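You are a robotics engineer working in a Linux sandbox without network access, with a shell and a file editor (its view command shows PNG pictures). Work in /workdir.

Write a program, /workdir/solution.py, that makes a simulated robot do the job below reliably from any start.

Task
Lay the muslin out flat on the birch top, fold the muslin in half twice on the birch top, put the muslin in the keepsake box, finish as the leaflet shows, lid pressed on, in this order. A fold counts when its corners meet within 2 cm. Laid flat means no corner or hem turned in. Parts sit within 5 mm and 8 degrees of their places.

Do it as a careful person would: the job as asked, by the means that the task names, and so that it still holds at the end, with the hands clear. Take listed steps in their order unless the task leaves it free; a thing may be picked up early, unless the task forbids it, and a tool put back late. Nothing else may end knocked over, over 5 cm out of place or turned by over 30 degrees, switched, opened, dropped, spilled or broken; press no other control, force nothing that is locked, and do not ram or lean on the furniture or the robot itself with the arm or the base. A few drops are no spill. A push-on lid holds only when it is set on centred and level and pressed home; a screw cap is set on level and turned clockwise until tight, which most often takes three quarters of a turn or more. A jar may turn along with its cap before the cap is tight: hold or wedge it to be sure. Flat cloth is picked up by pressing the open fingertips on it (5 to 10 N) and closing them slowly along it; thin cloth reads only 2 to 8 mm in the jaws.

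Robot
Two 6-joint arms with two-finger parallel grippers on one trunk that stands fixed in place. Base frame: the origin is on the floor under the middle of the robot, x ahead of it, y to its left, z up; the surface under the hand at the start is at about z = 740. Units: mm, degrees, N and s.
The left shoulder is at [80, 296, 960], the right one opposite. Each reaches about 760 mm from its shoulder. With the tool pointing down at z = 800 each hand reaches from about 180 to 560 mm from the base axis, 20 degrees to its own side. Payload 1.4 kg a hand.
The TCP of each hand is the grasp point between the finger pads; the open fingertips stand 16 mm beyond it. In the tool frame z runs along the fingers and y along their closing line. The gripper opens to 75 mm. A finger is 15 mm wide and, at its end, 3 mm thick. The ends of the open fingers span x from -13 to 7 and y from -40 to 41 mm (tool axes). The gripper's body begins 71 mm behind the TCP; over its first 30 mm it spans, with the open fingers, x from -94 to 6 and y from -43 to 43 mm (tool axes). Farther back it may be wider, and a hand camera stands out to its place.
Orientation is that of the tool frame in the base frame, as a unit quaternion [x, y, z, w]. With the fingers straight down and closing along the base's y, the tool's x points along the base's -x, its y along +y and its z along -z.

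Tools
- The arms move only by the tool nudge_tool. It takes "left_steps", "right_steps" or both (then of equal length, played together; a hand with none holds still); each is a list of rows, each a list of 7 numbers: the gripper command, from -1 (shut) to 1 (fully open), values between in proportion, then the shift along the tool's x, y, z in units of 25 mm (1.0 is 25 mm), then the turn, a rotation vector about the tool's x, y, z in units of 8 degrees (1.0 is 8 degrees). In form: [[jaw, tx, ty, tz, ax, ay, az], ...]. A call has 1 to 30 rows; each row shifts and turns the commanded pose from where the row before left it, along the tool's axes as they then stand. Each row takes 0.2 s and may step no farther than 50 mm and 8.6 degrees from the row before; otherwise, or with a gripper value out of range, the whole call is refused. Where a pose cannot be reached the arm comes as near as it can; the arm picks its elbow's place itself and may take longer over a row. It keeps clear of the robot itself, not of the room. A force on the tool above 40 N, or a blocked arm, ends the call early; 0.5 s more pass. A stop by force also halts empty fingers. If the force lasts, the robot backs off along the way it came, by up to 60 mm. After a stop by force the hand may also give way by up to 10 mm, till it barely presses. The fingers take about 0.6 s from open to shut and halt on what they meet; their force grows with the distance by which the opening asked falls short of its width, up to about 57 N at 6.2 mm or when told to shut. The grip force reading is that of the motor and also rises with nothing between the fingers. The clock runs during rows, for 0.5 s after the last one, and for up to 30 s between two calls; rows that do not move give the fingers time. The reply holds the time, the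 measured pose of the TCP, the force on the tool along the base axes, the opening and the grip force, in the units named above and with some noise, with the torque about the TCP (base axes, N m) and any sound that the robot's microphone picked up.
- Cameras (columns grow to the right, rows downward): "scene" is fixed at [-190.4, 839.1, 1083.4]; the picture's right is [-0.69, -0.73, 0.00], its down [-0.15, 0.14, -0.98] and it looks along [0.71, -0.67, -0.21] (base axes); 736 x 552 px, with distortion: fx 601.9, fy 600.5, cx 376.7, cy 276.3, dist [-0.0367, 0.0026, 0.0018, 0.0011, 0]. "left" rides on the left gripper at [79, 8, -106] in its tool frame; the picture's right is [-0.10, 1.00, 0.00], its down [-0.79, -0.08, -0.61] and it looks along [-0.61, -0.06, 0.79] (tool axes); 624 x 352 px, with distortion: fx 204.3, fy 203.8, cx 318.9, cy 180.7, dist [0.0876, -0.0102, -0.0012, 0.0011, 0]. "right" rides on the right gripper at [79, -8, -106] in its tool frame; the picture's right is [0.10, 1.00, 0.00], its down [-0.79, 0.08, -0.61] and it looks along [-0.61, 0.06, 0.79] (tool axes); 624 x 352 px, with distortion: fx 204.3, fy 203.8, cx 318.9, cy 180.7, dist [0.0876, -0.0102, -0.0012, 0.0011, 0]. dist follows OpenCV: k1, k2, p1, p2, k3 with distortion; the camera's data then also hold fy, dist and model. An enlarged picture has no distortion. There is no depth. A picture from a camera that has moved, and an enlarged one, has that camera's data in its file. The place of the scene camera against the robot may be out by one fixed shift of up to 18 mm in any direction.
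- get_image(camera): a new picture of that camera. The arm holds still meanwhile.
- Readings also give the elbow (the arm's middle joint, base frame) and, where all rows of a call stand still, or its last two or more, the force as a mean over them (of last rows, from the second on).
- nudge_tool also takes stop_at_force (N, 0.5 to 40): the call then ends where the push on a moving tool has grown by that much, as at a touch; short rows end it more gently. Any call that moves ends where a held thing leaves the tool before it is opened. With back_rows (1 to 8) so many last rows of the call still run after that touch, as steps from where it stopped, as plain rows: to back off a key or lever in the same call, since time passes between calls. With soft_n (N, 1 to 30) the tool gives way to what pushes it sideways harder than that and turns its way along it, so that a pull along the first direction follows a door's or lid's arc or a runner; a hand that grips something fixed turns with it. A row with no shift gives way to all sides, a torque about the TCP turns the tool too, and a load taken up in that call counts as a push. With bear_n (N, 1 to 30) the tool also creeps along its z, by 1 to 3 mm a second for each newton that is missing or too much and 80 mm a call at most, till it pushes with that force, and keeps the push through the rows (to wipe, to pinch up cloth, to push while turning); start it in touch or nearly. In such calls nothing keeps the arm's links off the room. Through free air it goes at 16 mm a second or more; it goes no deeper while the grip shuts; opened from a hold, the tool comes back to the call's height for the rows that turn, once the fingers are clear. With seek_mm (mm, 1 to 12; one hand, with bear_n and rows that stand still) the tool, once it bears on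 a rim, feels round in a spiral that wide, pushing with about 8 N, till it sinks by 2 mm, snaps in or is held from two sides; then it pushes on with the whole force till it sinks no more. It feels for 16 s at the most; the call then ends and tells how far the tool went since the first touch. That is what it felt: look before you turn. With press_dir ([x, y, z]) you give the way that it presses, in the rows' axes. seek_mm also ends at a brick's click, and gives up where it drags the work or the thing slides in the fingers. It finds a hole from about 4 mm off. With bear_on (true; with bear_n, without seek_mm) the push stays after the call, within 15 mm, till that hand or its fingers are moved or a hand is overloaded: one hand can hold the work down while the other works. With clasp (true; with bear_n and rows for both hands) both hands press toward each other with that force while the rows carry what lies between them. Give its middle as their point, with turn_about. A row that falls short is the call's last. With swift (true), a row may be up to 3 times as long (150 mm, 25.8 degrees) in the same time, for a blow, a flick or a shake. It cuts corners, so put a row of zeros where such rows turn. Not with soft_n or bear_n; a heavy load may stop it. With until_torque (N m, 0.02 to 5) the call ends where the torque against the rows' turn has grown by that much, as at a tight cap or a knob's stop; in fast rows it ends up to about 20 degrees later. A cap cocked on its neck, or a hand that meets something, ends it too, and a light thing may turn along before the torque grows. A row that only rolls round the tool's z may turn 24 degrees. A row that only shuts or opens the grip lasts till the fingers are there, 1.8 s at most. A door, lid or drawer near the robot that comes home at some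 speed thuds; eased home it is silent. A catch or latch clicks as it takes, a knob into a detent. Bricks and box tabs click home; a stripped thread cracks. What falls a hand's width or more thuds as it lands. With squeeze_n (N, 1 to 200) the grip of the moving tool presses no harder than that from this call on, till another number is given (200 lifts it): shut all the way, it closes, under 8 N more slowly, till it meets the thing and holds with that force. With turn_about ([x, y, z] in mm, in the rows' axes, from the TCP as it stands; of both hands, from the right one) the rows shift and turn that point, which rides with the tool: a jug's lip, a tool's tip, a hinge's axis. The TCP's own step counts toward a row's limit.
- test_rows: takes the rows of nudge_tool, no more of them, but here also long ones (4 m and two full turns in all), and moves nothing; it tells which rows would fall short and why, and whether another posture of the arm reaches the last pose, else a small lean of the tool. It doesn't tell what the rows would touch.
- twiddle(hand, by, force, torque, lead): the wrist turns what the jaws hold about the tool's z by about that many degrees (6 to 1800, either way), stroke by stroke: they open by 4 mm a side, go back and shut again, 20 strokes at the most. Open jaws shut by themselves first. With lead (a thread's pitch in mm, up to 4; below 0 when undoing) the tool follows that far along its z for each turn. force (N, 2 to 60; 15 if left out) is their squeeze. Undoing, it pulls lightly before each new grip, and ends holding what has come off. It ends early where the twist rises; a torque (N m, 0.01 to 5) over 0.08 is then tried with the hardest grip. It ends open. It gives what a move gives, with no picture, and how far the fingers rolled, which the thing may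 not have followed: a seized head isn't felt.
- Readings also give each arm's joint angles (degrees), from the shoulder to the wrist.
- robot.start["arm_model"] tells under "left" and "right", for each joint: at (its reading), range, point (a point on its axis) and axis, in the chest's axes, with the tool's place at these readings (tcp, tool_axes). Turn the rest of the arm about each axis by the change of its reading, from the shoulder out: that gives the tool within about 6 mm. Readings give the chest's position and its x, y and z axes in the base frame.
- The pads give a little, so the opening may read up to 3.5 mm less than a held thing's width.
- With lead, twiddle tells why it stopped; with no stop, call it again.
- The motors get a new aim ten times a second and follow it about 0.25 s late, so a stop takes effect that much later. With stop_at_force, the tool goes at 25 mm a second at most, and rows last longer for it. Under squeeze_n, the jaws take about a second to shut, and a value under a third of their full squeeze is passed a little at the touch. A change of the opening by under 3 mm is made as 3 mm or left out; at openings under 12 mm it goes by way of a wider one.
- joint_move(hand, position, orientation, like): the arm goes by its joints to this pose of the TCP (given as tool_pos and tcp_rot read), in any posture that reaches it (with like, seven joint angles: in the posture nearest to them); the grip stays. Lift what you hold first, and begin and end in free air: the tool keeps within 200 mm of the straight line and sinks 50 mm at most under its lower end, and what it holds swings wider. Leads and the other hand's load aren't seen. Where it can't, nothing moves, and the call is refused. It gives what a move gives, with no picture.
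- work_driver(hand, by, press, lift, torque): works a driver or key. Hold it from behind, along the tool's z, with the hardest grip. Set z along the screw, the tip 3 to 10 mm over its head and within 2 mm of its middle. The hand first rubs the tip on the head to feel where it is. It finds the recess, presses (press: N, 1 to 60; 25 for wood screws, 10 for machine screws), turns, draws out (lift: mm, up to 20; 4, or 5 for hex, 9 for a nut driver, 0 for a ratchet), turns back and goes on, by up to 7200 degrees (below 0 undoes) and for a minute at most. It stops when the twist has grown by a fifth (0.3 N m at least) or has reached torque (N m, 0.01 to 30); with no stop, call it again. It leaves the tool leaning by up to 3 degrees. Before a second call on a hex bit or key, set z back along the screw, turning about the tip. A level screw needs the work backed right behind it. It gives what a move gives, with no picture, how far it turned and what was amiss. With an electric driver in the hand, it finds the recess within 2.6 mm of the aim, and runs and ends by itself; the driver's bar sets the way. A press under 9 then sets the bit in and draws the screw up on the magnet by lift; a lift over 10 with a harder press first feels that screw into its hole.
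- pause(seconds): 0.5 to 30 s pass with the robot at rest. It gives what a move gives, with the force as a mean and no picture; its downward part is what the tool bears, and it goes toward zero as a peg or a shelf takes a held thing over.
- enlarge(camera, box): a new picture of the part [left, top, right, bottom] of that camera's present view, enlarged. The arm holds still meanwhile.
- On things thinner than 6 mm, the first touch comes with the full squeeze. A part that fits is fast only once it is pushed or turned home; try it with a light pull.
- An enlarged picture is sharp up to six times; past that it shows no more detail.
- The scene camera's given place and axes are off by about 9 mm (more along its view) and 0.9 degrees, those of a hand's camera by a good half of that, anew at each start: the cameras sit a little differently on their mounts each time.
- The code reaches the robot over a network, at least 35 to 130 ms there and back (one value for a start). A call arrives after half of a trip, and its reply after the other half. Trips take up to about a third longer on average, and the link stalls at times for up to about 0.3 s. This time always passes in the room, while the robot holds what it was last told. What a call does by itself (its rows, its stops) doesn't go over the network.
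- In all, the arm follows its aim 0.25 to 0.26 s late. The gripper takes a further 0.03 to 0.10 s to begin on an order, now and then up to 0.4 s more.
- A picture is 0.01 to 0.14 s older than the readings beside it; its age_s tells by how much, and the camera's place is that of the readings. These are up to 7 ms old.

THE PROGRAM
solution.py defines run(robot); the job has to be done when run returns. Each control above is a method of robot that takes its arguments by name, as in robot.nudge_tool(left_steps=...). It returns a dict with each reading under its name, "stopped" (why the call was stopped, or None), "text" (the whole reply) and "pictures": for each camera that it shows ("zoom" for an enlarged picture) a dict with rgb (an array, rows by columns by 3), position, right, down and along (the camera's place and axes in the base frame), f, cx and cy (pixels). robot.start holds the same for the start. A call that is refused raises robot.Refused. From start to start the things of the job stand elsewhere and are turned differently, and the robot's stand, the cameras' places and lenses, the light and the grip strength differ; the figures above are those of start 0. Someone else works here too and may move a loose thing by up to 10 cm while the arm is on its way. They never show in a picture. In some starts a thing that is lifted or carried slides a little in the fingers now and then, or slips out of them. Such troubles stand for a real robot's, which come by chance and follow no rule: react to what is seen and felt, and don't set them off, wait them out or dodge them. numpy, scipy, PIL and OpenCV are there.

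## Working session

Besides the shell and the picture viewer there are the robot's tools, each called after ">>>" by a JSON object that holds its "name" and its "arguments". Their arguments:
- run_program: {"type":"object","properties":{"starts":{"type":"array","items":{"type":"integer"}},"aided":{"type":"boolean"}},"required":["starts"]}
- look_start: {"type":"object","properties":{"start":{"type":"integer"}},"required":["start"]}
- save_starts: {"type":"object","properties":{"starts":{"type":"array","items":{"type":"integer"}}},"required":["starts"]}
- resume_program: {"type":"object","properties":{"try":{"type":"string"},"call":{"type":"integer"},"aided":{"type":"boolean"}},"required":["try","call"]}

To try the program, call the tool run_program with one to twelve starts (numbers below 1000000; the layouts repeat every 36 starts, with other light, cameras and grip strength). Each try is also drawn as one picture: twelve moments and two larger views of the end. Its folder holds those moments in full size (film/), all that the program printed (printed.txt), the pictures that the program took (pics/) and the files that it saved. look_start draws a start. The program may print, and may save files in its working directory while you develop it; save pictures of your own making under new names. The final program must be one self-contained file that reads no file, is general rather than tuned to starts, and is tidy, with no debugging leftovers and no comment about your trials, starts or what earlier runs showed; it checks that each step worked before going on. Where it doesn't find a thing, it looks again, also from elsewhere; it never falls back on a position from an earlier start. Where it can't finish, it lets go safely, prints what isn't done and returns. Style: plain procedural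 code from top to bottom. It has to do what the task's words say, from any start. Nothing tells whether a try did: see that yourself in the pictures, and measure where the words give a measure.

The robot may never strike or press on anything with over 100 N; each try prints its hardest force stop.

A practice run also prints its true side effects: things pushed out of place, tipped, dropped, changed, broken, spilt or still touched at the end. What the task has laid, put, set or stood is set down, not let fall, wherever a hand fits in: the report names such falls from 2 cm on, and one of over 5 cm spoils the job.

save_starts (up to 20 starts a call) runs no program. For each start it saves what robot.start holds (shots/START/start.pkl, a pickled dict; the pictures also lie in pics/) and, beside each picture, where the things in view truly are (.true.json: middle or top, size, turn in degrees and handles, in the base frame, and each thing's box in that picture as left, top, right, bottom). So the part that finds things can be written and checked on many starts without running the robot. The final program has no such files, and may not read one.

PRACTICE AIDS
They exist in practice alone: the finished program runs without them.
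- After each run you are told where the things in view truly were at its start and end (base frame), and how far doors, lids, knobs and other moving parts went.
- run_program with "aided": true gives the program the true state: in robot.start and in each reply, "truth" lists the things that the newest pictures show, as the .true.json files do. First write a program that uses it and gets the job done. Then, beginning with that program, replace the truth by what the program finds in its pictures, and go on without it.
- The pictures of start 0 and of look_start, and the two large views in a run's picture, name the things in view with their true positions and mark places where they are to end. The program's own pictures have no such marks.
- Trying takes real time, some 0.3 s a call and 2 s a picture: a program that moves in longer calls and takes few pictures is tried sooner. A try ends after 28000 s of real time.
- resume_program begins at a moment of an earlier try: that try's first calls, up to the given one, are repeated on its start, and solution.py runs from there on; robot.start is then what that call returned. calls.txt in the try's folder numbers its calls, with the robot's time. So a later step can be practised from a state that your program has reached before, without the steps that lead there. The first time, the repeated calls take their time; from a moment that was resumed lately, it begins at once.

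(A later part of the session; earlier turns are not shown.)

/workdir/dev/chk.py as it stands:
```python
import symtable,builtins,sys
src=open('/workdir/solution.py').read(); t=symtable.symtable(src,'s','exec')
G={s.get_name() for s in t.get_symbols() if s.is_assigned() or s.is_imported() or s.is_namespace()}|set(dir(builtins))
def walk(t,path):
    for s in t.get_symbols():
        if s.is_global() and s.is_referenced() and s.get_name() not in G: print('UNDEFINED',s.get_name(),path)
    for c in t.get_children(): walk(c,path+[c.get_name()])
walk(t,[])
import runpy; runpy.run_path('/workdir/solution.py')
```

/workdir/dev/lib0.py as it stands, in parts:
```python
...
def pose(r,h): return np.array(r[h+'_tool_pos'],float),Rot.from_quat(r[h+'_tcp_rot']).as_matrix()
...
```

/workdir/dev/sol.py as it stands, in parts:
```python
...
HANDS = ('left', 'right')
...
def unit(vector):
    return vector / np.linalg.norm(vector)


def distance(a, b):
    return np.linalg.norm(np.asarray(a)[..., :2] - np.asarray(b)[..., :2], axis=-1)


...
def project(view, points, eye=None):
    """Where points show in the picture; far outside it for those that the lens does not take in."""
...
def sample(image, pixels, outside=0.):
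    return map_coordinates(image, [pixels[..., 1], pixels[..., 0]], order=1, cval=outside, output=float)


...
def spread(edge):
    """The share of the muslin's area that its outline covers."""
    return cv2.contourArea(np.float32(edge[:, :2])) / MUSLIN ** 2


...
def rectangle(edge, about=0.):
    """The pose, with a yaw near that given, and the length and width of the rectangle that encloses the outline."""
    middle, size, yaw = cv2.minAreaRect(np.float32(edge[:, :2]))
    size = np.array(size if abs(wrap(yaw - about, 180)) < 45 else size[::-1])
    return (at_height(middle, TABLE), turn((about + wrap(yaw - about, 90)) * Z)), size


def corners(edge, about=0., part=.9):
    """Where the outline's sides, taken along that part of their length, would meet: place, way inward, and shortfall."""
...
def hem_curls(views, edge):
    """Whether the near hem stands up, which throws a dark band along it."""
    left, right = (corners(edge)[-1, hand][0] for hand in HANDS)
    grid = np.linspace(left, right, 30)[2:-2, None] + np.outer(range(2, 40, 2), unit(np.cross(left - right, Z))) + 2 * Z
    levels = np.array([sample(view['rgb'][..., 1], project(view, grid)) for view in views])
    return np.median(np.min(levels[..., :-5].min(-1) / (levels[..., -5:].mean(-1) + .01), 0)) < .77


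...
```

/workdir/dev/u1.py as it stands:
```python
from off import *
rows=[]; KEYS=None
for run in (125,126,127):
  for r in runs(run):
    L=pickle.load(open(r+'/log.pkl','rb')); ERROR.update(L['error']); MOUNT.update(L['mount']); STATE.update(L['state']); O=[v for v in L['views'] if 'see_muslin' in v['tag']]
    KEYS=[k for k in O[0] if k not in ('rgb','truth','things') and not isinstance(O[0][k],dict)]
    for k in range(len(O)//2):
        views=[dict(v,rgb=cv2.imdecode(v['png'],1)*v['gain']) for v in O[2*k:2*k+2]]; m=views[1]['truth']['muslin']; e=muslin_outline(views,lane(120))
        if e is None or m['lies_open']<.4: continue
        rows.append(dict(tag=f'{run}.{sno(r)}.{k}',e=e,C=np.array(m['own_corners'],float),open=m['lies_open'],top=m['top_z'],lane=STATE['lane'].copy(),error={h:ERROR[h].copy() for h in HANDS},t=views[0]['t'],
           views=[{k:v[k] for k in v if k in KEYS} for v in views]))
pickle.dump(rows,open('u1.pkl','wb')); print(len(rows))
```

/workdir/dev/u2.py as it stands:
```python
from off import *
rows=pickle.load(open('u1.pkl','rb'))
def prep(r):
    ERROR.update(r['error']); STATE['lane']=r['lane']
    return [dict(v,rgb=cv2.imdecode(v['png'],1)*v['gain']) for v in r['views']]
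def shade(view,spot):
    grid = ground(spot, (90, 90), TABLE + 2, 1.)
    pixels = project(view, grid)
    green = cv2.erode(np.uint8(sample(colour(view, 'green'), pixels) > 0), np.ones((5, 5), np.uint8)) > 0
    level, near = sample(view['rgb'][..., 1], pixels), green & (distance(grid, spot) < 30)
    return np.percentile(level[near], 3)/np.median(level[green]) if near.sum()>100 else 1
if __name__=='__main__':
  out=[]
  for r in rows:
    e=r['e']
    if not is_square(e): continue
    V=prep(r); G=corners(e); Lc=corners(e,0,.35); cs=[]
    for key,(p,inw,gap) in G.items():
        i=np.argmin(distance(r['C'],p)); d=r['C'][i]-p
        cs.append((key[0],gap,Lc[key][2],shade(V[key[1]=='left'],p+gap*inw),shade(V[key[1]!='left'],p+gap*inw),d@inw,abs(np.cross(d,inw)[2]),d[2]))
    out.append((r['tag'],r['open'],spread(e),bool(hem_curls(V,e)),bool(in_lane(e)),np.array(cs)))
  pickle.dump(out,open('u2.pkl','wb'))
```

```bash
cd /workdir/dev; sed -i 's/for run in (125,126,127):/for run in (125,126,127,128):/' u1.py; python3 u1.py; cat > t105.py <<'E'
from u2 import *
def band(views, edge):
    left, right = (corners(edge)[-1, hand][0] for hand in HANDS)
    D=np.arange(2, 70, 2)
    grid = np.linspace(left, right, 30)[2:-2, None] + np.outer(D, unit(np.cross(left - right, Z))) + 2 * Z
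    L = np.array([sample(view['rgb'][..., 1], project(view, grid)) for view in views])
    L = (L/(L[..., -5:].mean(-1,keepdims=True)+.01)).min(0)[:,:-5]
    return np.median(L.min(1)), np.median(D[L.argmin(1)]), np.percentile(L.min(1),[20,80])
out=[]
for r in rows:
    e=r['e']; pose,size=rectangle(e)
    if not(250<size[1]<295 and 180<size[0]<295 and spread(e)*271**2/size.prod()>.87): continue
    V=prep(r); loc=(r['C']-pose[0])@pose[1]; n=np.argsort(loc[:,0])[:2]; n=n[np.argsort(-loc[n,1])]
    K=corners(e); ins=[(r['C'][i]-K[-1,h][0])@pose[1][:,0] for i,h in zip(n,HANDS)]
    ln=np.mean([distance(K[-1,h][0],K[1,h][0]) for h in HANDS])
    b=band(V,e); out.append((b[0],r['tag'],b[1],b[2],r['open'],spread(e),ln,np.array(ins),loc[n,2],bool(hem_curls(V,e))))
pickle.dump(out,open('t105.pkl','wb'))
for o in sorted(out)[::4]: print('%.2f %-10s at %2.0f (%.2f %.2f) open %.2f spr %.2f len %.0f'%(o[0],o[1],o[2],*o[3],*o[4:7]),o[7].round(),o[8].round(),o[9])
E
python3 t105.py
```

```text
584
0.56 125.15.7   at  3 (0.53 0.58) open 0.95 spr 0.97 len 262 [-3.  5.] [2. 1.] True
0.61 127.33.5   at  4 (0.57 0.68) open 0.91 spr 0.95 len 260 [7. 9.] [14. 21.] True
0.62 125.10.14  at  2 (0.58 0.66) open 0.96 spr 0.98 len 264 [3. 8.] [14. 13.] True
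0.63 126.8.11   at  2 (0.59 0.78) open 0.96 spr 0.98 len 266 [ 7. -8.] [14.  3.] True
0.64 125.1.7    at 21 (0.60 0.66) open 0.85 spr 0.88 len 244 [ 3. 30.] [13.  7.] True
0.64 125.1.8    at  2 (0.59 0.71) open 0.90 spr 0.93 len 256 [-8. 18.] [ 9. 11.] True
0.64 126.33.32  at 20 (0.58 0.68) open 0.86 spr 0.88 len 247 [24. -8.] [10.  1.] True
0.65 128.55.1   at 34 (0.51 0.73) open 0.73 spr 0.73 len 203 [-11.   1.] [ 4. 12.] False
0.65 128.39.10  at  4 (0.62 0.67) open 0.93 spr 0.96 len 257 [ 2. 17.] [15. 13.] True
0.65 128.42.19  at 25 (0.61 0.71) open 0.70 spr 0.72 len 193 [11. 25.] [6. 6.] False
0.65 125.10.18  at  2 (0.60 0.67) open 0.96 spr 0.98 len 264 [ 2. 12.] [13. 13.] True
0.65 126.3.17   at  2 (0.60 0.81) open 0.89 spr 0.91 len 249 [ 7. 45.] [16.  1.] True
0.66 128.42.17  at 19 (0.65 0.72) open 0.79 spr 0.81 len 218 [23. 31.] [5. 2.] True
0.66 125.1.9    at  2 (0.60 0.85) open 0.92 spr 0.96 len 261 [-9. 17.] [9. 1.] True
0.67 126.3.12   at  2 (0.64 0.69) open 0.96 spr 0.97 len 261 [-4.  4.] [ 3. 14.] True
0.67 127.3.4    at  2 (0.64 0.70) open 0.94 spr 0.95 len 259 [6. 9.] [14. 14.] True
0.67 128.42.7   at 22 (0.61 0.76) open 0.79 spr 0.81 len 220 [14. 26.] [8. 2.] True
0.68 128.39.11  at  2 (0.63 0.76) open 0.94 spr 0.97 len 262 [ 1. 12.] [15. 12.] True
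0.68 126.3.2    at  2 (0.56 0.82) open 0.89 spr 0.91 len 260 [35.  9.] [33. 14.] True
0.68 126.33.7   at  5 (0.61 0.85) open 0.89 spr 0.92 len 262 [-6. -1.] [ 7. 18.] True
0.69 128.39.12  at 15 (0.67 0.77) open 0.88 spr 0.91 len 239 [20. 16.] [2. 8.] True
0.69 127.3.11   at 24 (0.66 0.74) open 0.75 spr 0.77 len 206 [29. 23.] [2. 2.] False
0.69 125.1.21   at  2 (0.61 0.89) open 0.93 spr 0.97 len 260 [-7. 10.] [2. 1.] True
0.70 128.57.17  at 24 (0.64 0.78) open 0.74 spr 0.76 len 207 [30. 21.] [2. 1.] False
0.70 125.5.11   at  2 (0.66 0.89) open 0.93 spr 0.96 len 263 [11. -4.] [20. 16.] True
0.70 126.6.12   at  2 (0.67 0.72) open 0.95 spr 0.98 len 263 [-4. 14.] [10.  7.] True
0.71 128.39.18  at  4 (0.66 0.92) open 0.91 spr 0.94 len 250 [10. 11.] [10. 11.] True
0.71 126.33.5   at  2 (0.66 0.78) open 0.84 spr 0.87 len 259 [-6. -5.] [ 8. 16.] True
0.71 128.39.17  at  3 (0.65 0.90) open 0.91 spr 0.94 len 251 [16. 11.] [15. 11.] True
0.72 126.6.16   at  2 (0.69 0.75) open 0.95 spr 0.97 len 263 [ -5. -10.] [7. 1.] True
0.73 128.39.15  at  2 (0.67 0.90) open 0.91 spr 0.92 len 247 [9. 7.] [9. 7.] True
0.74 126.33.4   at  5 (0.66 0.84) open 0.85 spr 0.87 len 260 [-0. -5.] [ 1. 16.] True
0.74 125.21.22  at  4 (0.63 0.85) open 0.92 spr 0.94 len 258 [28. 17.] [10.  1.] True
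0.75 127.3.10   at 22 (0.68 0.78) open 0.80 spr 0.82 len 219 [38. 13.] [ 4. 11.] False
0.75 128.49.15  at 25 (0.71 0.79) open 0.80 spr 0.83 len 227 [ -0. -10.] [10.  6.] False
0.75 126.6.23   at  2 (0.71 0.90) open 0.98 spr 1.00 len 266 [-0.  8.] [1. 8.] False
0.76 127.6.6    at  2 (0.68 0.79) open 0.95 spr 0.98 len 266 [ 7. -4.] [ 4. 15.] False
0.76 128.42.9   at 18 (0.72 0.79) open 0.82 spr 0.84 len 228 [20. 26.] [6. 5.] False
0.76 128.39.21  at 16 (0.64 0.81) open 0.89 spr 0.91 len 244 [ 6. 17.] [6. 5.] True
0.77 125.21.4   at 12 (0.67 0.86) open 0.83 spr 0.86 len 232 [29. -5.] [5. 0.] False
0.77 125.5.5    at 20 (0.68 0.89) open 0.65 spr 0.66 len 206 [49. 14.] [ 1. 28.] False
0.78 127.6.13   at  2 (0.70 0.92) open 0.96 spr 0.99 len 267 [17. -4.] [1. 3.] False
0.78 127.3.13   at 12 (0.74 0.82) open 0.84 spr 0.85 len 225 [21.  8.] [7. 7.] False
0.79 125.33.7   at  2 (0.71 0.85) open 0.97 spr 1.00 len 270 [3. 2.] [9. 1.] False
0.79 128.42.16  at 18 (0.65 0.82) open 0.82 spr 0.85 len 228 [19. 26.] [ 9. 11.] False
0.79 128.42.6   at 18 (0.78 0.82) open 0.87 spr 0.89 len 240 [19. 21.] [5. 4.] False
0.80 128.42.18  at 20 (0.67 0.83) open 0.83 spr 0.85 len 227 [18. 24.] [8. 8.] False
0.80 126.3.21   at 14 (0.64 0.90) open 0.79 spr 0.80 len 215 [29. 12.] [1. 3.] False
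0.80 127.3.23   at 15 (0.73 0.82) open 0.83 spr 0.84 len 228 [13. 19.] [2. 6.] False
0.80 127.3.21   at 11 (0.65 0.83) open 0.82 spr 0.82 len 223 [ 9. 19.] [ 2. 10.] False
0.81 125.10.5   at  2 (0.78 0.89) open 0.92 spr 0.94 len 270 [4. 8.] [ 1. 10.] False
0.81 127.6.7    at  2 (0.71 0.85) open 0.97 spr 0.99 len 266 [11. -4.] [ 1. 15.] False
0.81 128.39.19  at 20 (0.73 0.84) open 0.89 spr 0.90 len 241 [14. 21.] [2. 8.] False
0.82 126.33.24  at  7 (0.66 0.87) open 0.95 spr 0.97 len 261 [-7. -0.] [17. 24.] False
0.82 127.3.16   at 18 (0.78 0.85) open 0.83 spr 0.84 len 226 [16. 26.] [15.  2.] False
0.83 126.3.4    at 15 (0.73 0.91) open 0.89 spr 0.91 len 244 [23. 11.] [15.  6.] False
0.83 128.39.20  at 18 (0.78 0.92) open 0.89 spr 0.90 len 243 [15. 20.] [2. 2.] False
0.83 127.3.22   at 17 (0.78 0.87) open 0.83 spr 0.84 len 225 [15. 22.] [16.  2.] False
0.84 128.70.6   at  2 (0.69 0.90) open 0.98 spr 0.99 len 267 [ 7. -2.] [ 6. 12.] False
0.84 128.49.19  at 25 (0.79 0.89) open 0.94 spr 0.97 len 260 [-4.  5.] [8. 6.] False
0.85 128.54.4   at 34 (0.69 0.91) open 0.69 spr 0.71 len 200 [ 24. -20.] [ 2. 11.] False
0.85 126.3.5    at  2 (0.74 0.90) open 0.97 spr 0.99 len 269 [2. 8.] [ 1. 13.] False
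0.85 126.6.4    at  2 (0.81 0.87) open 0.93 spr 0.96 len 268 [12.  4.] [1. 1.] False
0.86 126.10.12  at  2 (0.73 0.90) open 0.96 spr 0.98 len 267 [ 4. 14.] [ 4. 13.] False
0.86 126.10.15  at  2 (0.72 0.89) open 0.96 spr 0.99 len 268 [ 2. 13.] [ 4. 10.] False
0.87 126.6.8    at  2 (0.77 0.93) open 0.97 spr 1.00 len 270 [0. 1.] [3. 1.] False
0.87 128.52.1   at  2 (0.69 0.91) open 0.91 spr 0.94 len 270 [17.  9.] [ 1. 12.] False
0.87 128.46.15  at  2 (0.73 0.93) open 0.94 spr 0.96 len 267 [-4.  6.] [13. 11.] False
0.87 126.35.3   at 31 (0.80 0.93) open 0.94 spr 0.97 len 265 [-6.  7.] [ 2. 13.] False
0.88 128.46.6   at  2 (0.65 0.89) open 0.89 spr 0.90 len 259 [16.  7.] [16. 31.] False
0.88 125.21.17  at 36 (0.73 0.94) open 0.80 spr 0.83 len 226 [37. 26.] [2. 1.] False
0.88 125.3.4    at  2 (0.64 0.93) open 0.96 spr 0.97 len 264 [-0.  3.] [8. 1.] False
0.88 126.5.5    at  2 (0.84 0.91) open 0.96 spr 0.98 len 267 [-1.  1.] [ 1. 10.] False
0.88 126.5.4    at  2 (0.71 0.93) open 0.95 spr 0.98 len 268 [1. 2.] [ 1. 12.] False
0.89 125.21.19  at 37 (0.74 0.94) open 0.81 spr 0.83 len 227 [37. 26.] [2. 1.] False
0.89 125.2.5    at  2 (0.80 0.92) open 0.97 spr 1.00 len 271 [-4.  8.] [ 1. 13.] False
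0.89 125.10.16  at  2 (0.65 0.94) open 0.98 spr 0.99 len 269 [ 6. -1.] [1. 1.] False
0.89 128.46.7   at  2 (0.79 0.92) open 0.92 spr 0.94 len 264 [ 4. -1.] [7. 9.] False
0.90 125.10.9   at  2 (0.67 0.93) open 0.98 spr 1.00 len 269 [ 5. -2.] [2. 1.] False
0.90 125.10.13  at  2 (0.83 0.92) open 0.98 spr 1.00 len 268 [14. -4.] [1. 1.] False
0.90 125.1.15   at  2 (0.89 0.92) open 0.94 spr 0.97 len 264 [-2.  6.] [9. 4.] False
0.90 128.49.2   at  2 (0.79 0.93) open 0.86 spr 0.88 len 263 [2. 6.] [1. 8.] False
0.90 128.46.12  at  2 (0.72 0.94) open 0.90 spr 0.92 len 260 [19.  6.] [17. 27.] False
0.91 125.10.21  at  2 (0.81 0.93) open 0.96 spr 0.98 len 262 [12. -4.] [1. 1.] False
0.91 125.2.3    at  2 (0.89 0.94) open 0.97 spr 0.99 len 270 [12. -2.] [1. 1.] False
0.91 127.11.4   at  2 (0.82 0.93) open 0.97 spr 0.99 len 268 [-2.  7.] [ 1. 12.] False
0.91 125.8.6    at  2 (0.87 0.95) open 0.98 spr 1.00 len 270 [-3. -2.] [1. 1.] False
0.91 125.33.11  at  2 (0.88 0.94) open 0.97 spr 1.00 len 271 [0. 2.] [7. 1.] False
0.91 126.6.11   at  2 (0.90 0.93) open 0.98 spr 1.01 len 270 [ 9. -2.] [1. 1.] False
0.92 128.52.6   at  2 (0.77 0.94) open 0.99 spr 1.01 len 270 [5. 5.] [ 1. 11.] False
0.92 125.0.4    at  2 (0.88 0.94) open 0.99 spr 1.00 len 268 [ 1. -3.] [10.  4.] False
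0.92 126.0.4    at  2 (0.87 0.95) open 0.98 spr 1.00 len 270 [ 5. -3.] [10.  4.] False
0.92 126.0.3    at  2 (0.77 0.95) open 0.97 spr 0.99 len 270 [10. -1.] [16. 10.] False
0.92 127.7.3    at  2 (0.78 0.94) open 0.97 spr 0.99 len 269 [-1. -2.] [1. 2.] False
0.92 127.4.4    at  2 (0.84 0.95) open 0.97 spr 1.01 len 271 [2. 1.] [5. 2.] False
0.92 126.8.2    at  2 (0.80 0.94) open 0.96 spr 0.98 len 269 [-2. -4.] [6. 7.] False
0.93 125.15.6   at  2 (0.87 0.95) open 0.97 spr 0.98 len 271 [7. 1.] [12.  1.] False
0.93 128.54.6   at  3 (0.90 0.94) open 0.98 spr 1.01 len 272 [0. 7.] [ 4. 10.] False
0.93 126.33.19  at  2 (0.81 0.97) open 0.93 spr 0.96 len 271 [ 4. 19.] [2. 1.] False
0.93 127.4.5    at  2 (0.88 0.94) open 0.97 spr 1.00 len 271 [2. 1.] [3. 1.] False
0.93 127.34.6   at  2 (0.92 0.97) open 0.97 spr 0.99 len 267 [ 5. -1.] [4. 1.] False
0.93 127.12.6   at 18 (0.91 0.95) open 0.98 spr 1.00 len 268 [-4.  1.] [3. 1.] False
0.93 126.10.18  at  2 (0.91 0.95) open 0.97 spr 0.99 len 268 [ 9. -7.] [16.  3.] False
0.94 128.69.3   at  2 (0.87 0.95) open 0.98 spr 0.99 len 270 [0. 4.] [ 9. 12.] False
0.94 128.69.15  at  2 (0.79 0.95) open 0.99 spr 1.00 len 268 [-1. -1.] [1. 4.] False
0.94 126.15.3   at  2 (0.92 0.95) open 0.98 spr 1.00 len 272 [-1.  9.] [ 1. 11.] False
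0.94 125.35.3   at  2 (0.93 0.96) open 0.98 spr 0.99 len 270 [ 3. 12.] [ 1. 15.] False
0.95 128.69.4   at  2 (0.88 0.96) open 0.98 spr 1.00 len 269 [2. 3.] [ 8. 12.] False
0.95 127.34.1   at 23 (0.87 0.96) open 0.92 spr 0.94 len 268 [-0. -1.] [ 5. 27.] False
```

```bash
cd /workdir; wc -l src/*.py; cat dev/mk.sh; cat src/p3_cloth.py
```

```text
  284 src/p1_arm.py
  285 src/p2_see.py
  537 src/p3_cloth.py
  383 src/p4_parts.py
  227 src/p5_brink.py
  117 src/p6_job.py
 1833 total
cd /workdir; cat src/p[1-8]*.py > dev/sol.py; F=""; for n in "$@"; do F="$F dev/$n.py"; done; cat dev/sol.py dev/dbg.py dev/x0.py $F > solution.py; python3 dev/chk.py; date


# ---------------------------------------------------------------- room for the hands

MUSLIN = 271.
HAND_BODY = np.array([[-44, 0, z] + 50 * heading(a) for a in range(0, 360, 30) for z in (-71, -120, -166)]
                     + [[x, y, z] for x in (55, 100) for y in (-28, 28) for z in (-95, -125)])
FINGER_PROFILE = [(6, -70), (6, 16), (-5, 16), (-39, -24), (-55, -35), (-94, -46)]
FINGER = np.vstack([np.linspace([a[0], 0, a[1]], [b[0], 0, b[1]], 9) for a, b in zip(FINGER_PROFILE, FINGER_PROFILE[1:])])
BLOCKS = [('box', (101 * x, 101 * y, 35), (4 + 100 * abs(y), 4 + 100 * abs(x), 35)) for x, y in ((1, 0), (-1, 0), (0, 1), (0, -1))]
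BLOCKS += [(name, (0, 0, SIZE[name][2] / 2), np.divide(SIZE[name], 2)) for name in ('lid', 'tray', 'tin', 'brick')]


def clear(pose, width=56, margin=10, taken=None):
    """Whether a hand in that pose stays off the wall, the leaflets and all things but the one to be taken."""
    points = placed(np.vstack([HAND_BODY, FINGER + (width / 2 + 2) * Y, FINGER - (width / 2 + 2) * Y]), pose)
    ahead, left, up = (points - STATE['home'][0]).T
    if np.any((left < margin - 812 + 34 * (up > 170)) | (ahead > 265 + up / 2) & (abs(left + 220) > 195)):
        return False
    return not any(np.all(abs((points - THINGS[name][0]) @ THINGS[name][1] - middle) < np.add(half, margin), 1).any()
                   for name, middle, half in BLOCKS if name != taken and name in THINGS)


def apart(poses):
    left, right = (placed(np.vstack([HAND_BODY, [[0, -30, FINGERTIP], [0, 30, FINGERTIP]]]), poses[hand]) for hand in HANDS)
    return np.linalg.norm(left[:, None] - right, axis=-1).min() > 45


def lane(forward=0., left=0., z=TABLE):
    """A point of the free lane between box and lid, measured from the middle of its near end."""
    return at_height(STATE['lane'] + [forward, left, 0], z)


# ---------------------------------------------------------------- seeing the muslin

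def muslin_outline(views, middle):
    """Points 2 mm apart round the part of the table that some view shows green and none shows bare."""
    grid = ground(middle, (640, 840), TABLE + 2, 1.5)
    pixels = [project(view, grid) for view in views]
    green, wood = (np.any([sample(colour(view, name), at) > 0 for view, at in zip(views, pixels)], 0)
                   for name in ('green', 'wood'))
    mask = cv2.morphologyEx(np.uint8(green & ~wood), cv2.MORPH_OPEN, np.ones((3, 3), np.uint8))
    contours = cv2.findContours(mask, cv2.RETR_EXTERNAL, cv2.CHAIN_APPROX_NONE)[0]
    if not contours or max(map(cv2.contourArea, contours)) < 1500:
        return None
    cells = max(contours, key=cv2.contourArea)[:, 0]
    points = grid[cells[:, 1], cells[:, 0], :2]
    points = (points + np.roll(points, 1, 0) + np.roll(points, -1, 0)) / 3
    run = np.r_[0, np.cumsum(distance(points[1:], points[:-1]))]
    along = np.arange(0, run[-1], 2)
    return np.stack([np.interp(along, run, points[:, 0]), np.interp(along, run, points[:, 1]), 0 * along + TABLE], 1)


def see_muslin():
    for height, aside in ((1020, 150), (1100, 260)):
        move_both({hand: leaning(hand, lane(120, aside * SIDE[hand], height), downward(-80 * SIDE[hand], 12))
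                   for hand in HANDS}, jaw=75, rest=2)
        views = [picture(hand) for hand in HANDS]
        edge = muslin_outline(views, lane(120))
        if edge is not None:
            grid = ground(lane(300), (200, 500), TABLE + 5, 5.)
            pink = np.any([sample(colour(view, 'pink'), project(view, grid)) > 0 for view in views], 0)
            STATE['shirt'] = grid[cv2.erode(np.uint8(pink), np.ones((2, 2), np.uint8)) > 0]
            return views, edge
    raise RuntimeError('the muslin is not to be seen')


def spread(edge):
    """The share of the muslin's area that its outline covers."""
    return cv2.contourArea(np.float32(edge[:, :2])) / MUSLIN ** 2


def filled(edge, grid):
    """Which points of the grid lie within the outline."""
    cells = (edge - grid[0, 0])[:, 1::-1] / (grid[1, 0, 0] - grid[0, 0, 0])
    return cv2.fillPoly(np.zeros(grid.shape[:2], np.uint8), [np.int32(cells + .5)], 1)


def tips(views, edge):
    """The outline's tips: place, way inward, and doubt that it is a free corner, which is sharp and unshaded."""
    def angles(steps):
        a, b = ((np.roll(edge, s, 0) - edge)[:, :2] @ [1, 1j] for s in (steps, -steps))
        return np.degrees(np.angle(a / b)) % 360, np.angle(a / abs(a) + b / abs(b), deg=True)

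    (wide, inward), (fine, _) = angles(15), angles(5)
    if np.mean(wide) > 180:
        wide, fine = 360 - wide, 360 - fine
    sharpest = np.min([np.roll(wide + fine, s) for s in range(-12, 13)], 0)
    grid = ground(edge.mean(0), (460, 460), TABLE + 2, 2.)
    inside = grid[cv2.erode(filled(edge, grid), np.ones((5, 5), np.uint8)) > 0]
    levels = [sample(view['rgb'][..., 1], project(view, inside)) for view in views]
    light = np.min([level / (np.percentile(level, 70) + .01) for level in levels], 0)
    found = []
    for i in np.nonzero((wide + fine == sharpest) & (wide < 140))[0]:
        shade = 1 - np.percentile(np.r_[light[distance(inside, edge[i]) < 40], 1], 5)
        doubt = max(wide[i] - 95, 0) / 20 + max(fine[i] - 120, 0) / 30 + 3 * np.clip(shade - .1, 0, .5)
        found.append((edge[i], heading(inward[i]), doubt))
    return found


def rectangle(edge, about=0.):
    """The pose, with a yaw near that given, and the length and width of the rectangle that encloses the outline."""
    middle, size, yaw = cv2.minAreaRect(np.float32(edge[:, :2]))
    size = np.array(size if abs(wrap(yaw - about, 180)) < 45 else size[::-1])
    return (at_height(middle, TABLE), turn((about + wrap(yaw - about, 90)) * Z)), size


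def corners(edge, about=0., part=.9):
    """Where the outline's sides, taken along that part of their length, would meet: place, way inward, and shortfall."""
    pose, size = rectangle(edge, about)
    local, found = ((edge - pose[0]) @ pose[1])[:, :2], {}
    for end in (-1, 1):
        for hand in HANDS:
            depth, sides = .5 - local * [end, SIDE[hand]] / size, []
            for across, along in (depth.T, depth.T[::-1]):
                line = cv2.fitLine(np.float32(local[(across < .25) & (along > .1) & (along < part)]), cv2.DIST_L1, 0, .01, .01).ravel()
                sides.append(np.cross([*line[2:], 1], [*(line[2:] + line[:2]), 1]))
            meeting = np.cross(*sides)
            point, inward = placed([*meeting[:2] / meeting[2], 0], pose), -unit(pose[1] @ [end, SIDE[hand], 0])
            found[end, hand] = point, inward, np.min((edge - point) @ inward)
    return found


def is_square(edge):
    size = rectangle(edge)[1]
    return spread(edge) > .85 and size.min() > MUSLIN - 20 and size.max() < MUSLIN + 25


def stands_up(view, spot):
    """Whether a corner at that spot stands up, which puts its inner face in shade."""
    grid = ground(spot, (90, 90), TABLE + 2, 1.)
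    pixels = project(view, grid)
    green = cv2.erode(np.uint8(sample(colour(view, 'green'), pixels) > 0), np.ones((5, 5), np.uint8)) > 0
    level, near = sample(view['rgb'][..., 1], pixels), green & (distance(grid, spot) < 30)
    return near.sum() > 100 and np.percentile(level[near], 3) < .78 * np.median(level[green])


def hem_curls(views, edge):
    """Whether the near hem stands up, which throws a dark band along it."""
    left, right = (corners(edge)[-1, hand][0] for hand in HANDS)
    grid = np.linspace(left, right, 30)[2:-2, None] + np.outer(range(2, 40, 2), unit(np.cross(left - right, Z))) + 2 * Z
    levels = np.array([sample(view['rgb'][..., 1], project(view, grid)) for view in views])
    return np.median(np.min(levels[..., :-5].min(-1) / (levels[..., -5:].mean(-1) + .01), 0)) < .77


def flaw(views, edge):
    """By about how much the muslin falls short of the full square, with four sharp corners and no hem standing up."""
    gaps = [gap - limit for part, limit in ((.9, 13), (.35, 10.5)) for _, _, gap in corners(edge, 0, part).values()]
    return max(*gaps, 170 * (.97 - spread(edge)), 5 * hem_curls(views, edge))


# ---------------------------------------------------------------- handling the muslin

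LAY = [(70, 296), (45, 294), (22, 290), (8, 284), (0, 278), (0, 274), (0, 272), (0, 272), (0, 272), (25, 265),
       (50, 258), (78, 249), (106, 236), (135, 217), (163, 192), (191, 162), (219, 131), (247, 99), (275, 68)]
LEAN = 30.
SCOOPS = (1.4, .2, 2.6, -.8)                        # by how many degrees the outer finger is dipped for a pinch at a hem
MISSES = {hand: [0, 1.5, 2.2, 2.7] for hand in HANDS}
LOOKS = 60
UNCURL = [(3, 20, 15), (15, 42, 35), (32, 60, 58), (50, 75, 75), (32, 58, 60), (16, 38, 45), (2, 18, 40)]
FIRST_FOLD = [(0, 151), (12, 143), (30, 137), (50, 131), (70, 124), (90, 115), (110, 103),
              (130, 88), (150, 69), (170, 47), (186, 27)]


def pinch_pose(hand, spot, yaw, pitch, roll=0):
    rotation = downward(yaw, pitch, roll)
    pose = spot - rotation @ [np.clip(pitch, -5, 5), 0, FINGERTIP], rotation
    fits = reachable(hand, pose, 5) and reachable(hand, (pose[0] + 25 * Z, rotation), 2) and clear(pose)
    off_shirt = all(np.all(distance(STATE['shirt'], spot + run * rotation[:, 1]) > 22) for run in (-20, 0, 20))
    return pose if fits and off_shirt else None


def scoop(hand):
    """The dip that has served this hand best."""
    return SCOOPS[np.argmin(MISSES[hand])]


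def corner_pinch(hand, tip, yaw, pitch, depth):
    """The pose in which one finger lands inside that tip and the other, a little lower, beyond its edge."""
    point, inward = tip[:2]
    side = np.sign(heading(yaw + 90) @ inward)
    return pinch_pose(hand, point + 20 * inward + (depth - 14) * side * heading(yaw + 90), yaw, pitch, scoop(hand) * side)


def facing_poses(pose_for, axis=90.):
    """Of the poses that pose_for(hand, yaw, pitch) offers, those in which the hands best face each other."""
    options = {}
    for hand in HANDS:
        tries = [(2 * splay ** 2 + pitch ** 2, pose_for(hand, axis - 90 - 88 * SIDE[hand] + splay, pitch))
                 for splay in (-45, -30, -15, 0, 15, 30, 45) for pitch in range(8, 45, 6)]
        options[hand] = [option for option in tries if option[1]]
    pairs = [(a + b, {'left': left, 'right': right}) for a, left in options['left'] for b, right in options['right']]
    return next((poses for _, poses in sorted(pairs, key=lambda pair: pair[0]) if apart(poses)), None)


def pair_poses(ends, depth):
    return facing_poses(lambda hand, yaw, pitch: corner_pinch(hand, ends[hand], yaw, pitch, depth),
                        bearing(ends['left'][0] - ends['right'][0]))


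def single_pose(hand, spot, inward, dip=0):
    """The most upright pose with the fingers' ends at that spot, closing about along inward, with the outer one dipped."""
    tries = [(splay, pitch, flip) for splay in (0, -15, 15, -30, 30) for pitch in range(-16, 41, 8) for flip in (-90, 90)]
    for splay, pitch, flip in sorted(tries, key=lambda option: 9 * option[0] ** 2 + option[1] ** 2):
        yaw = bearing(inward) + flip + splay
        pose = abs(wrap(yaw - azimuth(hand, spot))) < 100 and pinch_pose(hand, spot, yaw, pitch, -dip * flip / 90)
        if pose:
            return pose
    return None


def holding(hand):
    return JAW[hand] == 0 and opening(hand) > .5


def lift(hands, height, **options):
    return move_both({hand: raised(hand, aimed(hand), height) for hand in hands}, **options)


def press_down(poses):
    """Lowers the hands onto the table at these poses, and keeps them true to them until they press on it."""
    heights = []
    while len(heights) < 4 or len(heights) < 11 and np.any(np.subtract(heights[-4], heights[-1]) > 2):
        aims = {}
        for hand, pose in poses.items():
            position, rotation = corrected(hand, pose)
            aims[hand] = at_height(position, max(aimed(hand)[0][2] - 9, where(hand)[0][2] - 16)), rotation
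        move_both(aims, step=6)
        heights.append([where(hand)[0][2] for hand in poses])


def close_on_cloth(hands, top_only):
    """Shuts the fingers in their smallest steps, which gathers all layers, or in one, which gathers the top one."""
    steps = [0] if top_only else [*np.linspace(38, 12, 9)[1:], 0]
    JAW.update(dict.fromkeys(hands, 0.))
    send({hand: [[step / 37.5 - 1, 0, 0, 0, 0, 0, 0] for step in steps] for hand in hands})


def pinch(poses, top_only=False, weight=0):
    """Presses the open fingertips on the cloth and closes them along it. True if every hand holds some.

    With a weight, the outcome counts for or against the dip that each hand has used.
    """
    near = {hand: (position + 14 * Z, rotation) for hand, (position, rotation) in poses.items()}
    move_both({hand: raised(hand, pose, 100) for hand, pose in poses.items()}, jaw=38)
    if move_both(near, step=25):
        home_in(near, 2, 2)
        aims = {hand: aimed(hand) for hand in poses}
        press_down(poses)
        close_on_cloth(poses, top_only)
        move_both(aims, step=12); say('   held', [opening(hand) for hand in poses], [scoop(hand) for hand in poses])
        for hand in poses:
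            used = np.argmin(MISSES[hand])
            MISSES[hand][used] = max(MISSES[hand][used] + weight * (-.4 if holding(hand) else 1), 0)
    if all(map(holding, poses)):
        return True
    grip(poses, 45)
    lift(poses, 110, step=30)
    return False


def let_go(hands, away):
    """Opens the fingers a little and draws them off the cloth that way and up."""
    grip(hands, 30)
    paths = {}
    for hand in hands:
        position, rotation = aimed(hand)
        paths[hand] = [leaning(hand, position + run * away + rise * Z, rotation)
                       for run, rise in ((8, 6), (16, 14), (22, 26), (25, 45), (25, 75), (25, 110))]
    play(paths)


def abreast(middle, half, lean=0., axis=90.):
    """Poses of the hands facing each other across middle, with the fingers leant forward as far as they can be."""
    poses, least = {}, int(np.clip((120 - half) * .55, 8, 42))
    for hand in HANDS:
        point, yaw = middle + SIDE[hand] * half * heading(axis), axis - 90 - 85 * SIDE[hand]
        tries = ((point, turn(-angle * heading(axis)) @ downward(yaw, pitch)) for angle in np.linspace(lean, 0, 12)
                 for pitch in range(least, least + (23 if point[2] < 800 and not lean else 1), 2))
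        poses[hand] = (next((pose for pose in tries if reachable(hand, pose, 5)), None)
                       or leaning(hand, point, downward(yaw, least)))
    return poses


def glide(poses, **options):
    return play({hand: [pair[hand] for pair in poses] for hand in HANDS}, **options)


def span():
    return distance(where('left')[0], where('right')[0])


def hang(tension):
    """Lifts the muslin and draws the hands apart until it is taut between them. Gives half of their distance."""
    lift(HANDS, 45)
    first = {hand: aimed(hand) for hand in HANDS}
    start, axis = (first['left'][0] + first['right'][0]) / 2, bearing(first['left'][0] - first['right'][0])
    half, end, poses = min(span() / 2, 120), lane(215, 0, TABLE + 292), []
    last = abreast(end, half)
    for part in np.linspace(0, 1, 11)[1:]:
        middle = at_height(start + part * (end - start), start[2] + part ** .6 * (end[2] - start[2]))
        poses.append({hand: leaning(hand, middle + SIDE[hand] * half * heading(axis + part * (90 - axis)),
                                    between(first[hand], last[hand], part)[1]) for hand in HANDS})
    glide(poses, rest=1)
    lag = min(2 * half - span(), 0)
    while half < 136 and 2 * half - span() < tension + lag and all(map(holding, HANDS)):
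        half += 5
        move_both(abreast(end, half))
    return span() / 2


def lay(half):
    """Lets the hanging muslin down while the hands draw it toward the robot, so that its lower hem trails."""
    glide([abreast(lane(335 - run, 0, TABLE + z), half, LEAN * np.clip((run - 100) / 120, 0, 1)) for run, z in LAY])
    poses = abreast(lane(39, 0, TABLE + 44), half - 4, LEAN)
    move_both(poses, step=15)
    home_in(poses, 4, 1)
    let_go(HANDS, -X)


def corner_pairs(views, edge):
    """Pairs of tips, each with the doubt that they are neighbouring corners, and the way from the muslin to them."""
    found = tips(views, edge)
    for left, right in ((a, b) for a in found for b in found if a[0][1] > b[0][1] and 70 < distance(a[0], b[0]) < 300):
        normal = np.cross(unit(left[0] - right[0]), Z)
        across = (edge - left[0]) @ normal
        doubt = left[2] + right[2] + min(across.max(), -across.min()) / 30 + min(abs(distance(left[0], right[0]) - 262) / 35, 2.5)
        yield doubt, {'left': left, 'right': right}, bearing(-np.sign(across.mean()) * normal)


def drop_in_lane(hand):
    """Carries what one hand holds of the muslin over the lane and lets it down there."""
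    rotation = downward(-40 * SIDE[hand])
    lift([hand], 150)
    move(hand, *(leaning(hand, lane(x, y * SIDE[hand], z), rotation)
                 for x, y, z in ((200, 0, 1080), (220, -30, 1020), (160, 20, 900), (60, 70, 790))), step=30)
    let_go([hand], 0 * X)


def nearer_hand(point):
    """The hand on that point's side of the lane; the other one is moved out of its way."""
    hand = HANDS[int(point[1] < lane()[1])]
    park(HANDS[hand == 'left'])
    return hand


def fetch_muslin(views, edge, dice, depth):
    """Takes the muslin by one tip and brings it into the lane."""
    for point, inward, _ in sorted(tips(views, edge), key=lambda tip: tip[2] + distance(tip[0], lane(130)) / 100 + dice()):
        hand = nearer_hand(point)
        pose = single_pose(hand, point + (8 + depth) * inward, inward, scoop(hand))
        if pose:
            return pinch({hand: pose}, True) and drop_in_lane(hand)
    raise RuntimeError('the muslin lies out of reach')


def shake_out(edge, poses, top_only=False):
    """Hangs the muslin between the hands and lays it down again. True if both hands kept their hold."""
    if not pinch(poses, top_only, spread(edge) > .45):
        return False
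    half = hang(8 if is_square(edge) else 12)
    held = [hand for hand in HANDS if holding(hand)]
    if len(held) == 2:
        lay(half)
    elif held:
        park(HANDS[held[0] == 'left'], jaw=75)
        drop_in_lane(held[0])
    return len(held) == 2


def leant_out(hand, ends, rotation, inward, lean):
    """The pose with the fingers' ends there, leant against inward by that angle or as far as the arm allows."""
    tries = (turn(angle * np.cross(inward, Z)) @ rotation for angle in np.linspace(lean, 0, 20))
    poses = [(ends - axes @ [0, 0, FINGERTIP], axes) for axes in tries]
    return next((pose for pose in poses if reachable(hand, pose, 4) and clear(pose, 0)), None) or leaning(hand, *poses[-1])


def uncurl(hand, end, point, inward, gap):
    """Takes a near (-1) or far (1) corner by its faces, if it stands up or lies on top, and bends it back until it is flat."""
    tries = (pinch_pose(hand, point + 1.15 * gap * inward, bearing(inward) + 90 * SIDE[hand], pitch, -5 * SIDE[hand])
             for pitch in (-6, 2, 10, 18, 26, 34))
    pose = next(filter(None, tries), None)
    if not pose:
        return
    near = pose[0] + 16 * Z, pose[1]
    if move(hand, raised(hand, pose, 70), near, jaw=min(56 + gap, 75), step=30):
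        home_in({hand: near}, 2, 2)
        press_down({hand: pose})
        shift(hand, 13 * Z, step=9); closeup(hand, 45)
        grip([hand], 0); closeup(hand, 45); note_uncurl(hand, point, inward)
    if holding(hand):
        start = at_height(placed(FINGERTIP * Z, where(hand)), TABLE)
        poses = [leant_out(hand, start + (1.5 + end / 2) * run * inward + z * Z, pose[1], inward, lean) for run, z, lean in UNCURL]
        move(hand, *poses[:4], step=18, rest=2); closeup(hand, 90)
        move(hand, *poses[4:], step=18)
        home_in({hand: poses[-1]}, 3, 1)
        let_go([hand], -inward * (end < 0))
    else:
        lift([hand], 90, jaw=45)


def drag_muslin(way, width=66):
    """Presses both fingers on the muslin and slides all its layers along a way of spots, each with its turn."""
    options = [(yaw, pitch) for yaw in range(-120, 91, 5) for pitch in (8, -6, -20, 20)]
    for yaw, pitch in sorted(options, key=lambda option: abs(option[0] + way[-1][1] / 2 + 65) + 2 * abs(option[1] - 8)):
        poses = [pinch_pose('left', spot, yaw + angle, pitch) for spot, angle in way]
        if all(poses):
            counts = [step_count(a, b, 18) for a, b in zip(poses, poses[1:])]
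            path = poses[:1] + [between(a, b, (i + 1) / count) for a, b, count in zip(poses, poses[1:], counts) for i in range(count)]
            if all(reachable('left', pose) and clear(pose, width) for pose in path):
                break
    else:
        return False
    near = path[0][0] + 14 * Z, path[0][1]
    move('left', raised('left', near, 66), near, jaw=width)
    home_in({'left': near}, 2)
    press_down({'left': path[0]})
    log = []; force = []
    for pose in path + path[-1:] * 3:
        position, rotation = corrected('left', pose, 1)
        log.append(round(np.degrees(np.arcsin(where('left')[1][2, 1])), 1))
        press = np.clip((distance(position, shoulder('left')) / 66) ** 2, 8, 24)    # the arm is stiffer close in
        move('left', (at_height(position, where('left')[0][2] - press), rotation), step=3.5); force.append((round(press), round(STATE['reply']['left_wrist_force'][2])))
        if pose is path[-1] and distance(where('left')[0], pose[0]) < 3:
            break
    say('   dragged', yaw, pitch, round(way[-1][1]), where('left')[0] - path[-1][0], turn_vector(where('left')[1] @ path[-1][1].T), 'slopes', np.array(log), 'F', force[::2])
    lift(['left'], 80, step=20)
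    return True


def twist_muslin(edge, angle):
    """Turns the muslin on the table, and draws it into the lane."""
    park('right')
    return drag_muslin([(rectangle(edge)[0][0], 0), (lane(150, 25), angle)])


def in_lane(edge):
    middle, rotation = rectangle(edge)[0]
    return np.all(abs(middle - lane(160)) < [45, 35, 1]) and abs(bearing(rotation[:, 0])) < 16


def open_further(views, edge, stuck, first, dice):
    """Shakes the muslin out by its likeliest pair of corners. The longer it has been stuck, the more else is tried."""
    depth, near_cost = 6 + 20 * (stuck % 4 == 2 and spread(edge) < .5), 1.5 if first or stuck else 2.5
    options = sorted(corner_pairs(views, edge), key=lambda pair: pair[0] + abs(wrap(pair[2], 180)) / 90
                     + near_cost * (abs(pair[2]) > 125) + dice() * min(stuck / 2, 3))
    for doubt, ends, side in options if stuck < 7 else []:
        poses = abs(wrap(side, 180)) < 85 and pair_poses(ends, depth)
        if poses:
            return shake_out(edge, poses, stuck % 2 == 1)
        if stuck and doubt < 3 and spread(edge) > .5 and 45 < abs(side) < 125 and twist_muslin(edge, -np.clip(side, -80, 80)):
            return False
    return fetch_muslin(views, edge, dice, depth)


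def far_hem(edge):
    """The ends of the far hem as tips, drawn in along it where a corner is turned."""
    ends = {}
    for hand in HANDS:
        point, inward, gap = corners(edge)[1, hand]
        along = turn(45 * SIDE[hand] * Z) @ inward
        nearest = np.argmin(distance(edge, point + (14 + 1.4 * np.clip(gap - 6, 0, 20)) * along))
        ends[hand] = edge[nearest] - 14 * along, inward
    return ends


def uncurl_corners(views, edge):
    """Bends back the corners that are curled up. True if there were any."""
    curled = [(hand, end, point, inward, gap) for (end, hand), (point, inward, gap) in corners(edge).items()
              if (gap > 6 if end < 0 else gap > 8 and stands_up(views[hand == 'left'], point + gap * inward))]
    for corner in curled:
        uncurl(*corner)
    return bool(curled)


def flatten(stuck=0):
    """Works on the muslin until it lies flat in the lane, and gives its outline then."""
    dice, best, uncurled, spare = np.random.default_rng(stuck).random, 0, False, 0
    for attempt in range(LOOKS):
        views, edge = see_muslin()
        gained = spread(edge) > best + .04 or stuck == 7
        stuck, best = (stuck * (attempt == 0), spread(edge)) if gained else (stuck + 1, best - .03)
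        poses = None
        if is_square(edge):
            flat = flaw(views, edge) <= np.clip(attempt / 3.5 - 1.7, 0, 6) + spare; say('   flaw', flaw(views, edge), spare, flat)
            spare = max(spare, 3 * flat)
            if not uncurled and uncurl_corners(views, edge):
                uncurled = True
                continue
            if flat and in_lane(edge):
                return edge
            poses, stuck, best = pair_poses(far_hem(edge), 8), 0, 0
        if shake_out(edge, poses) if poses else open_further(views, edge, stuck, attempt < 2, dice):
            uncurled = False
    raise RuntimeError('the muslin does not lie flat')


def middle_line(edge):
    """The middles of the muslin's left and right hem."""
    found = corners(edge)
    return {hand: (found[-1, hand][0] + found[1, hand][0]) / 2 for hand in HANDS}


def pinch_middle(edge):
    """Takes the muslin at both ends of its middle line. Gives those ends, or None.

    Where a hand has missed, the finger that has dragged the hem along is raised for the next try.
    """
    spots, dips = middle_line(edge), dict.fromkeys(HANDS, 0.)
    for _ in range(4):
        across = unit(spots['left'] - spots['right'])
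        poses = facing_poses(lambda hand, yaw, pitch: pinch_pose(hand, spots[hand] - 14 * SIDE[hand] * across, yaw, pitch,
                                                                 -SIDE[hand] * dips[hand]), bearing(across))
        if poses and pinch(poses):
            picture('left'); picture('right'); muslin('pinched')
            return spots
        edge = see_muslin()[1]
        if not poses or not is_square(edge):
            break
        before, spots = spots, middle_line(edge)
        dips = {hand: dips[hand] + np.clip((spots[hand] - before[hand])[0] / 8, -1.2, 1.2) for hand in HANDS}; say('   dips', dips)
    return None


def fold_once(edge):
    """Lifts the muslin by its middle line, so that it hangs double, and lays it down. True if the hands kept hold."""
    spots = pinch_middle(edge)
    if not spots:
        return False
    half, middle, axis = span() / 2 + 3, (spots['left'] + spots['right']) / 2, bearing(spots['left'] - spots['right'])
    move_both(abreast(middle + 60 * Z, half, 0, axis), step=25)
    glide([abreast(middle + part * (lane(230) - middle) + z * Z, half, part * LEAN, 90 + (1 - part) * (axis - 90))
           for part, z in ((0, 100), (.1, 135), (.4, 160), (.7, 165), (1, 165))], rest=2); muslin('fold hangs')
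    glide([abreast(lane(230 - run, 0, TABLE + z), half, LEAN) for run, z in FIRST_FOLD])
    held = all(map(holding, HANDS))
    let_go(HANDS, -X)
    return held
```

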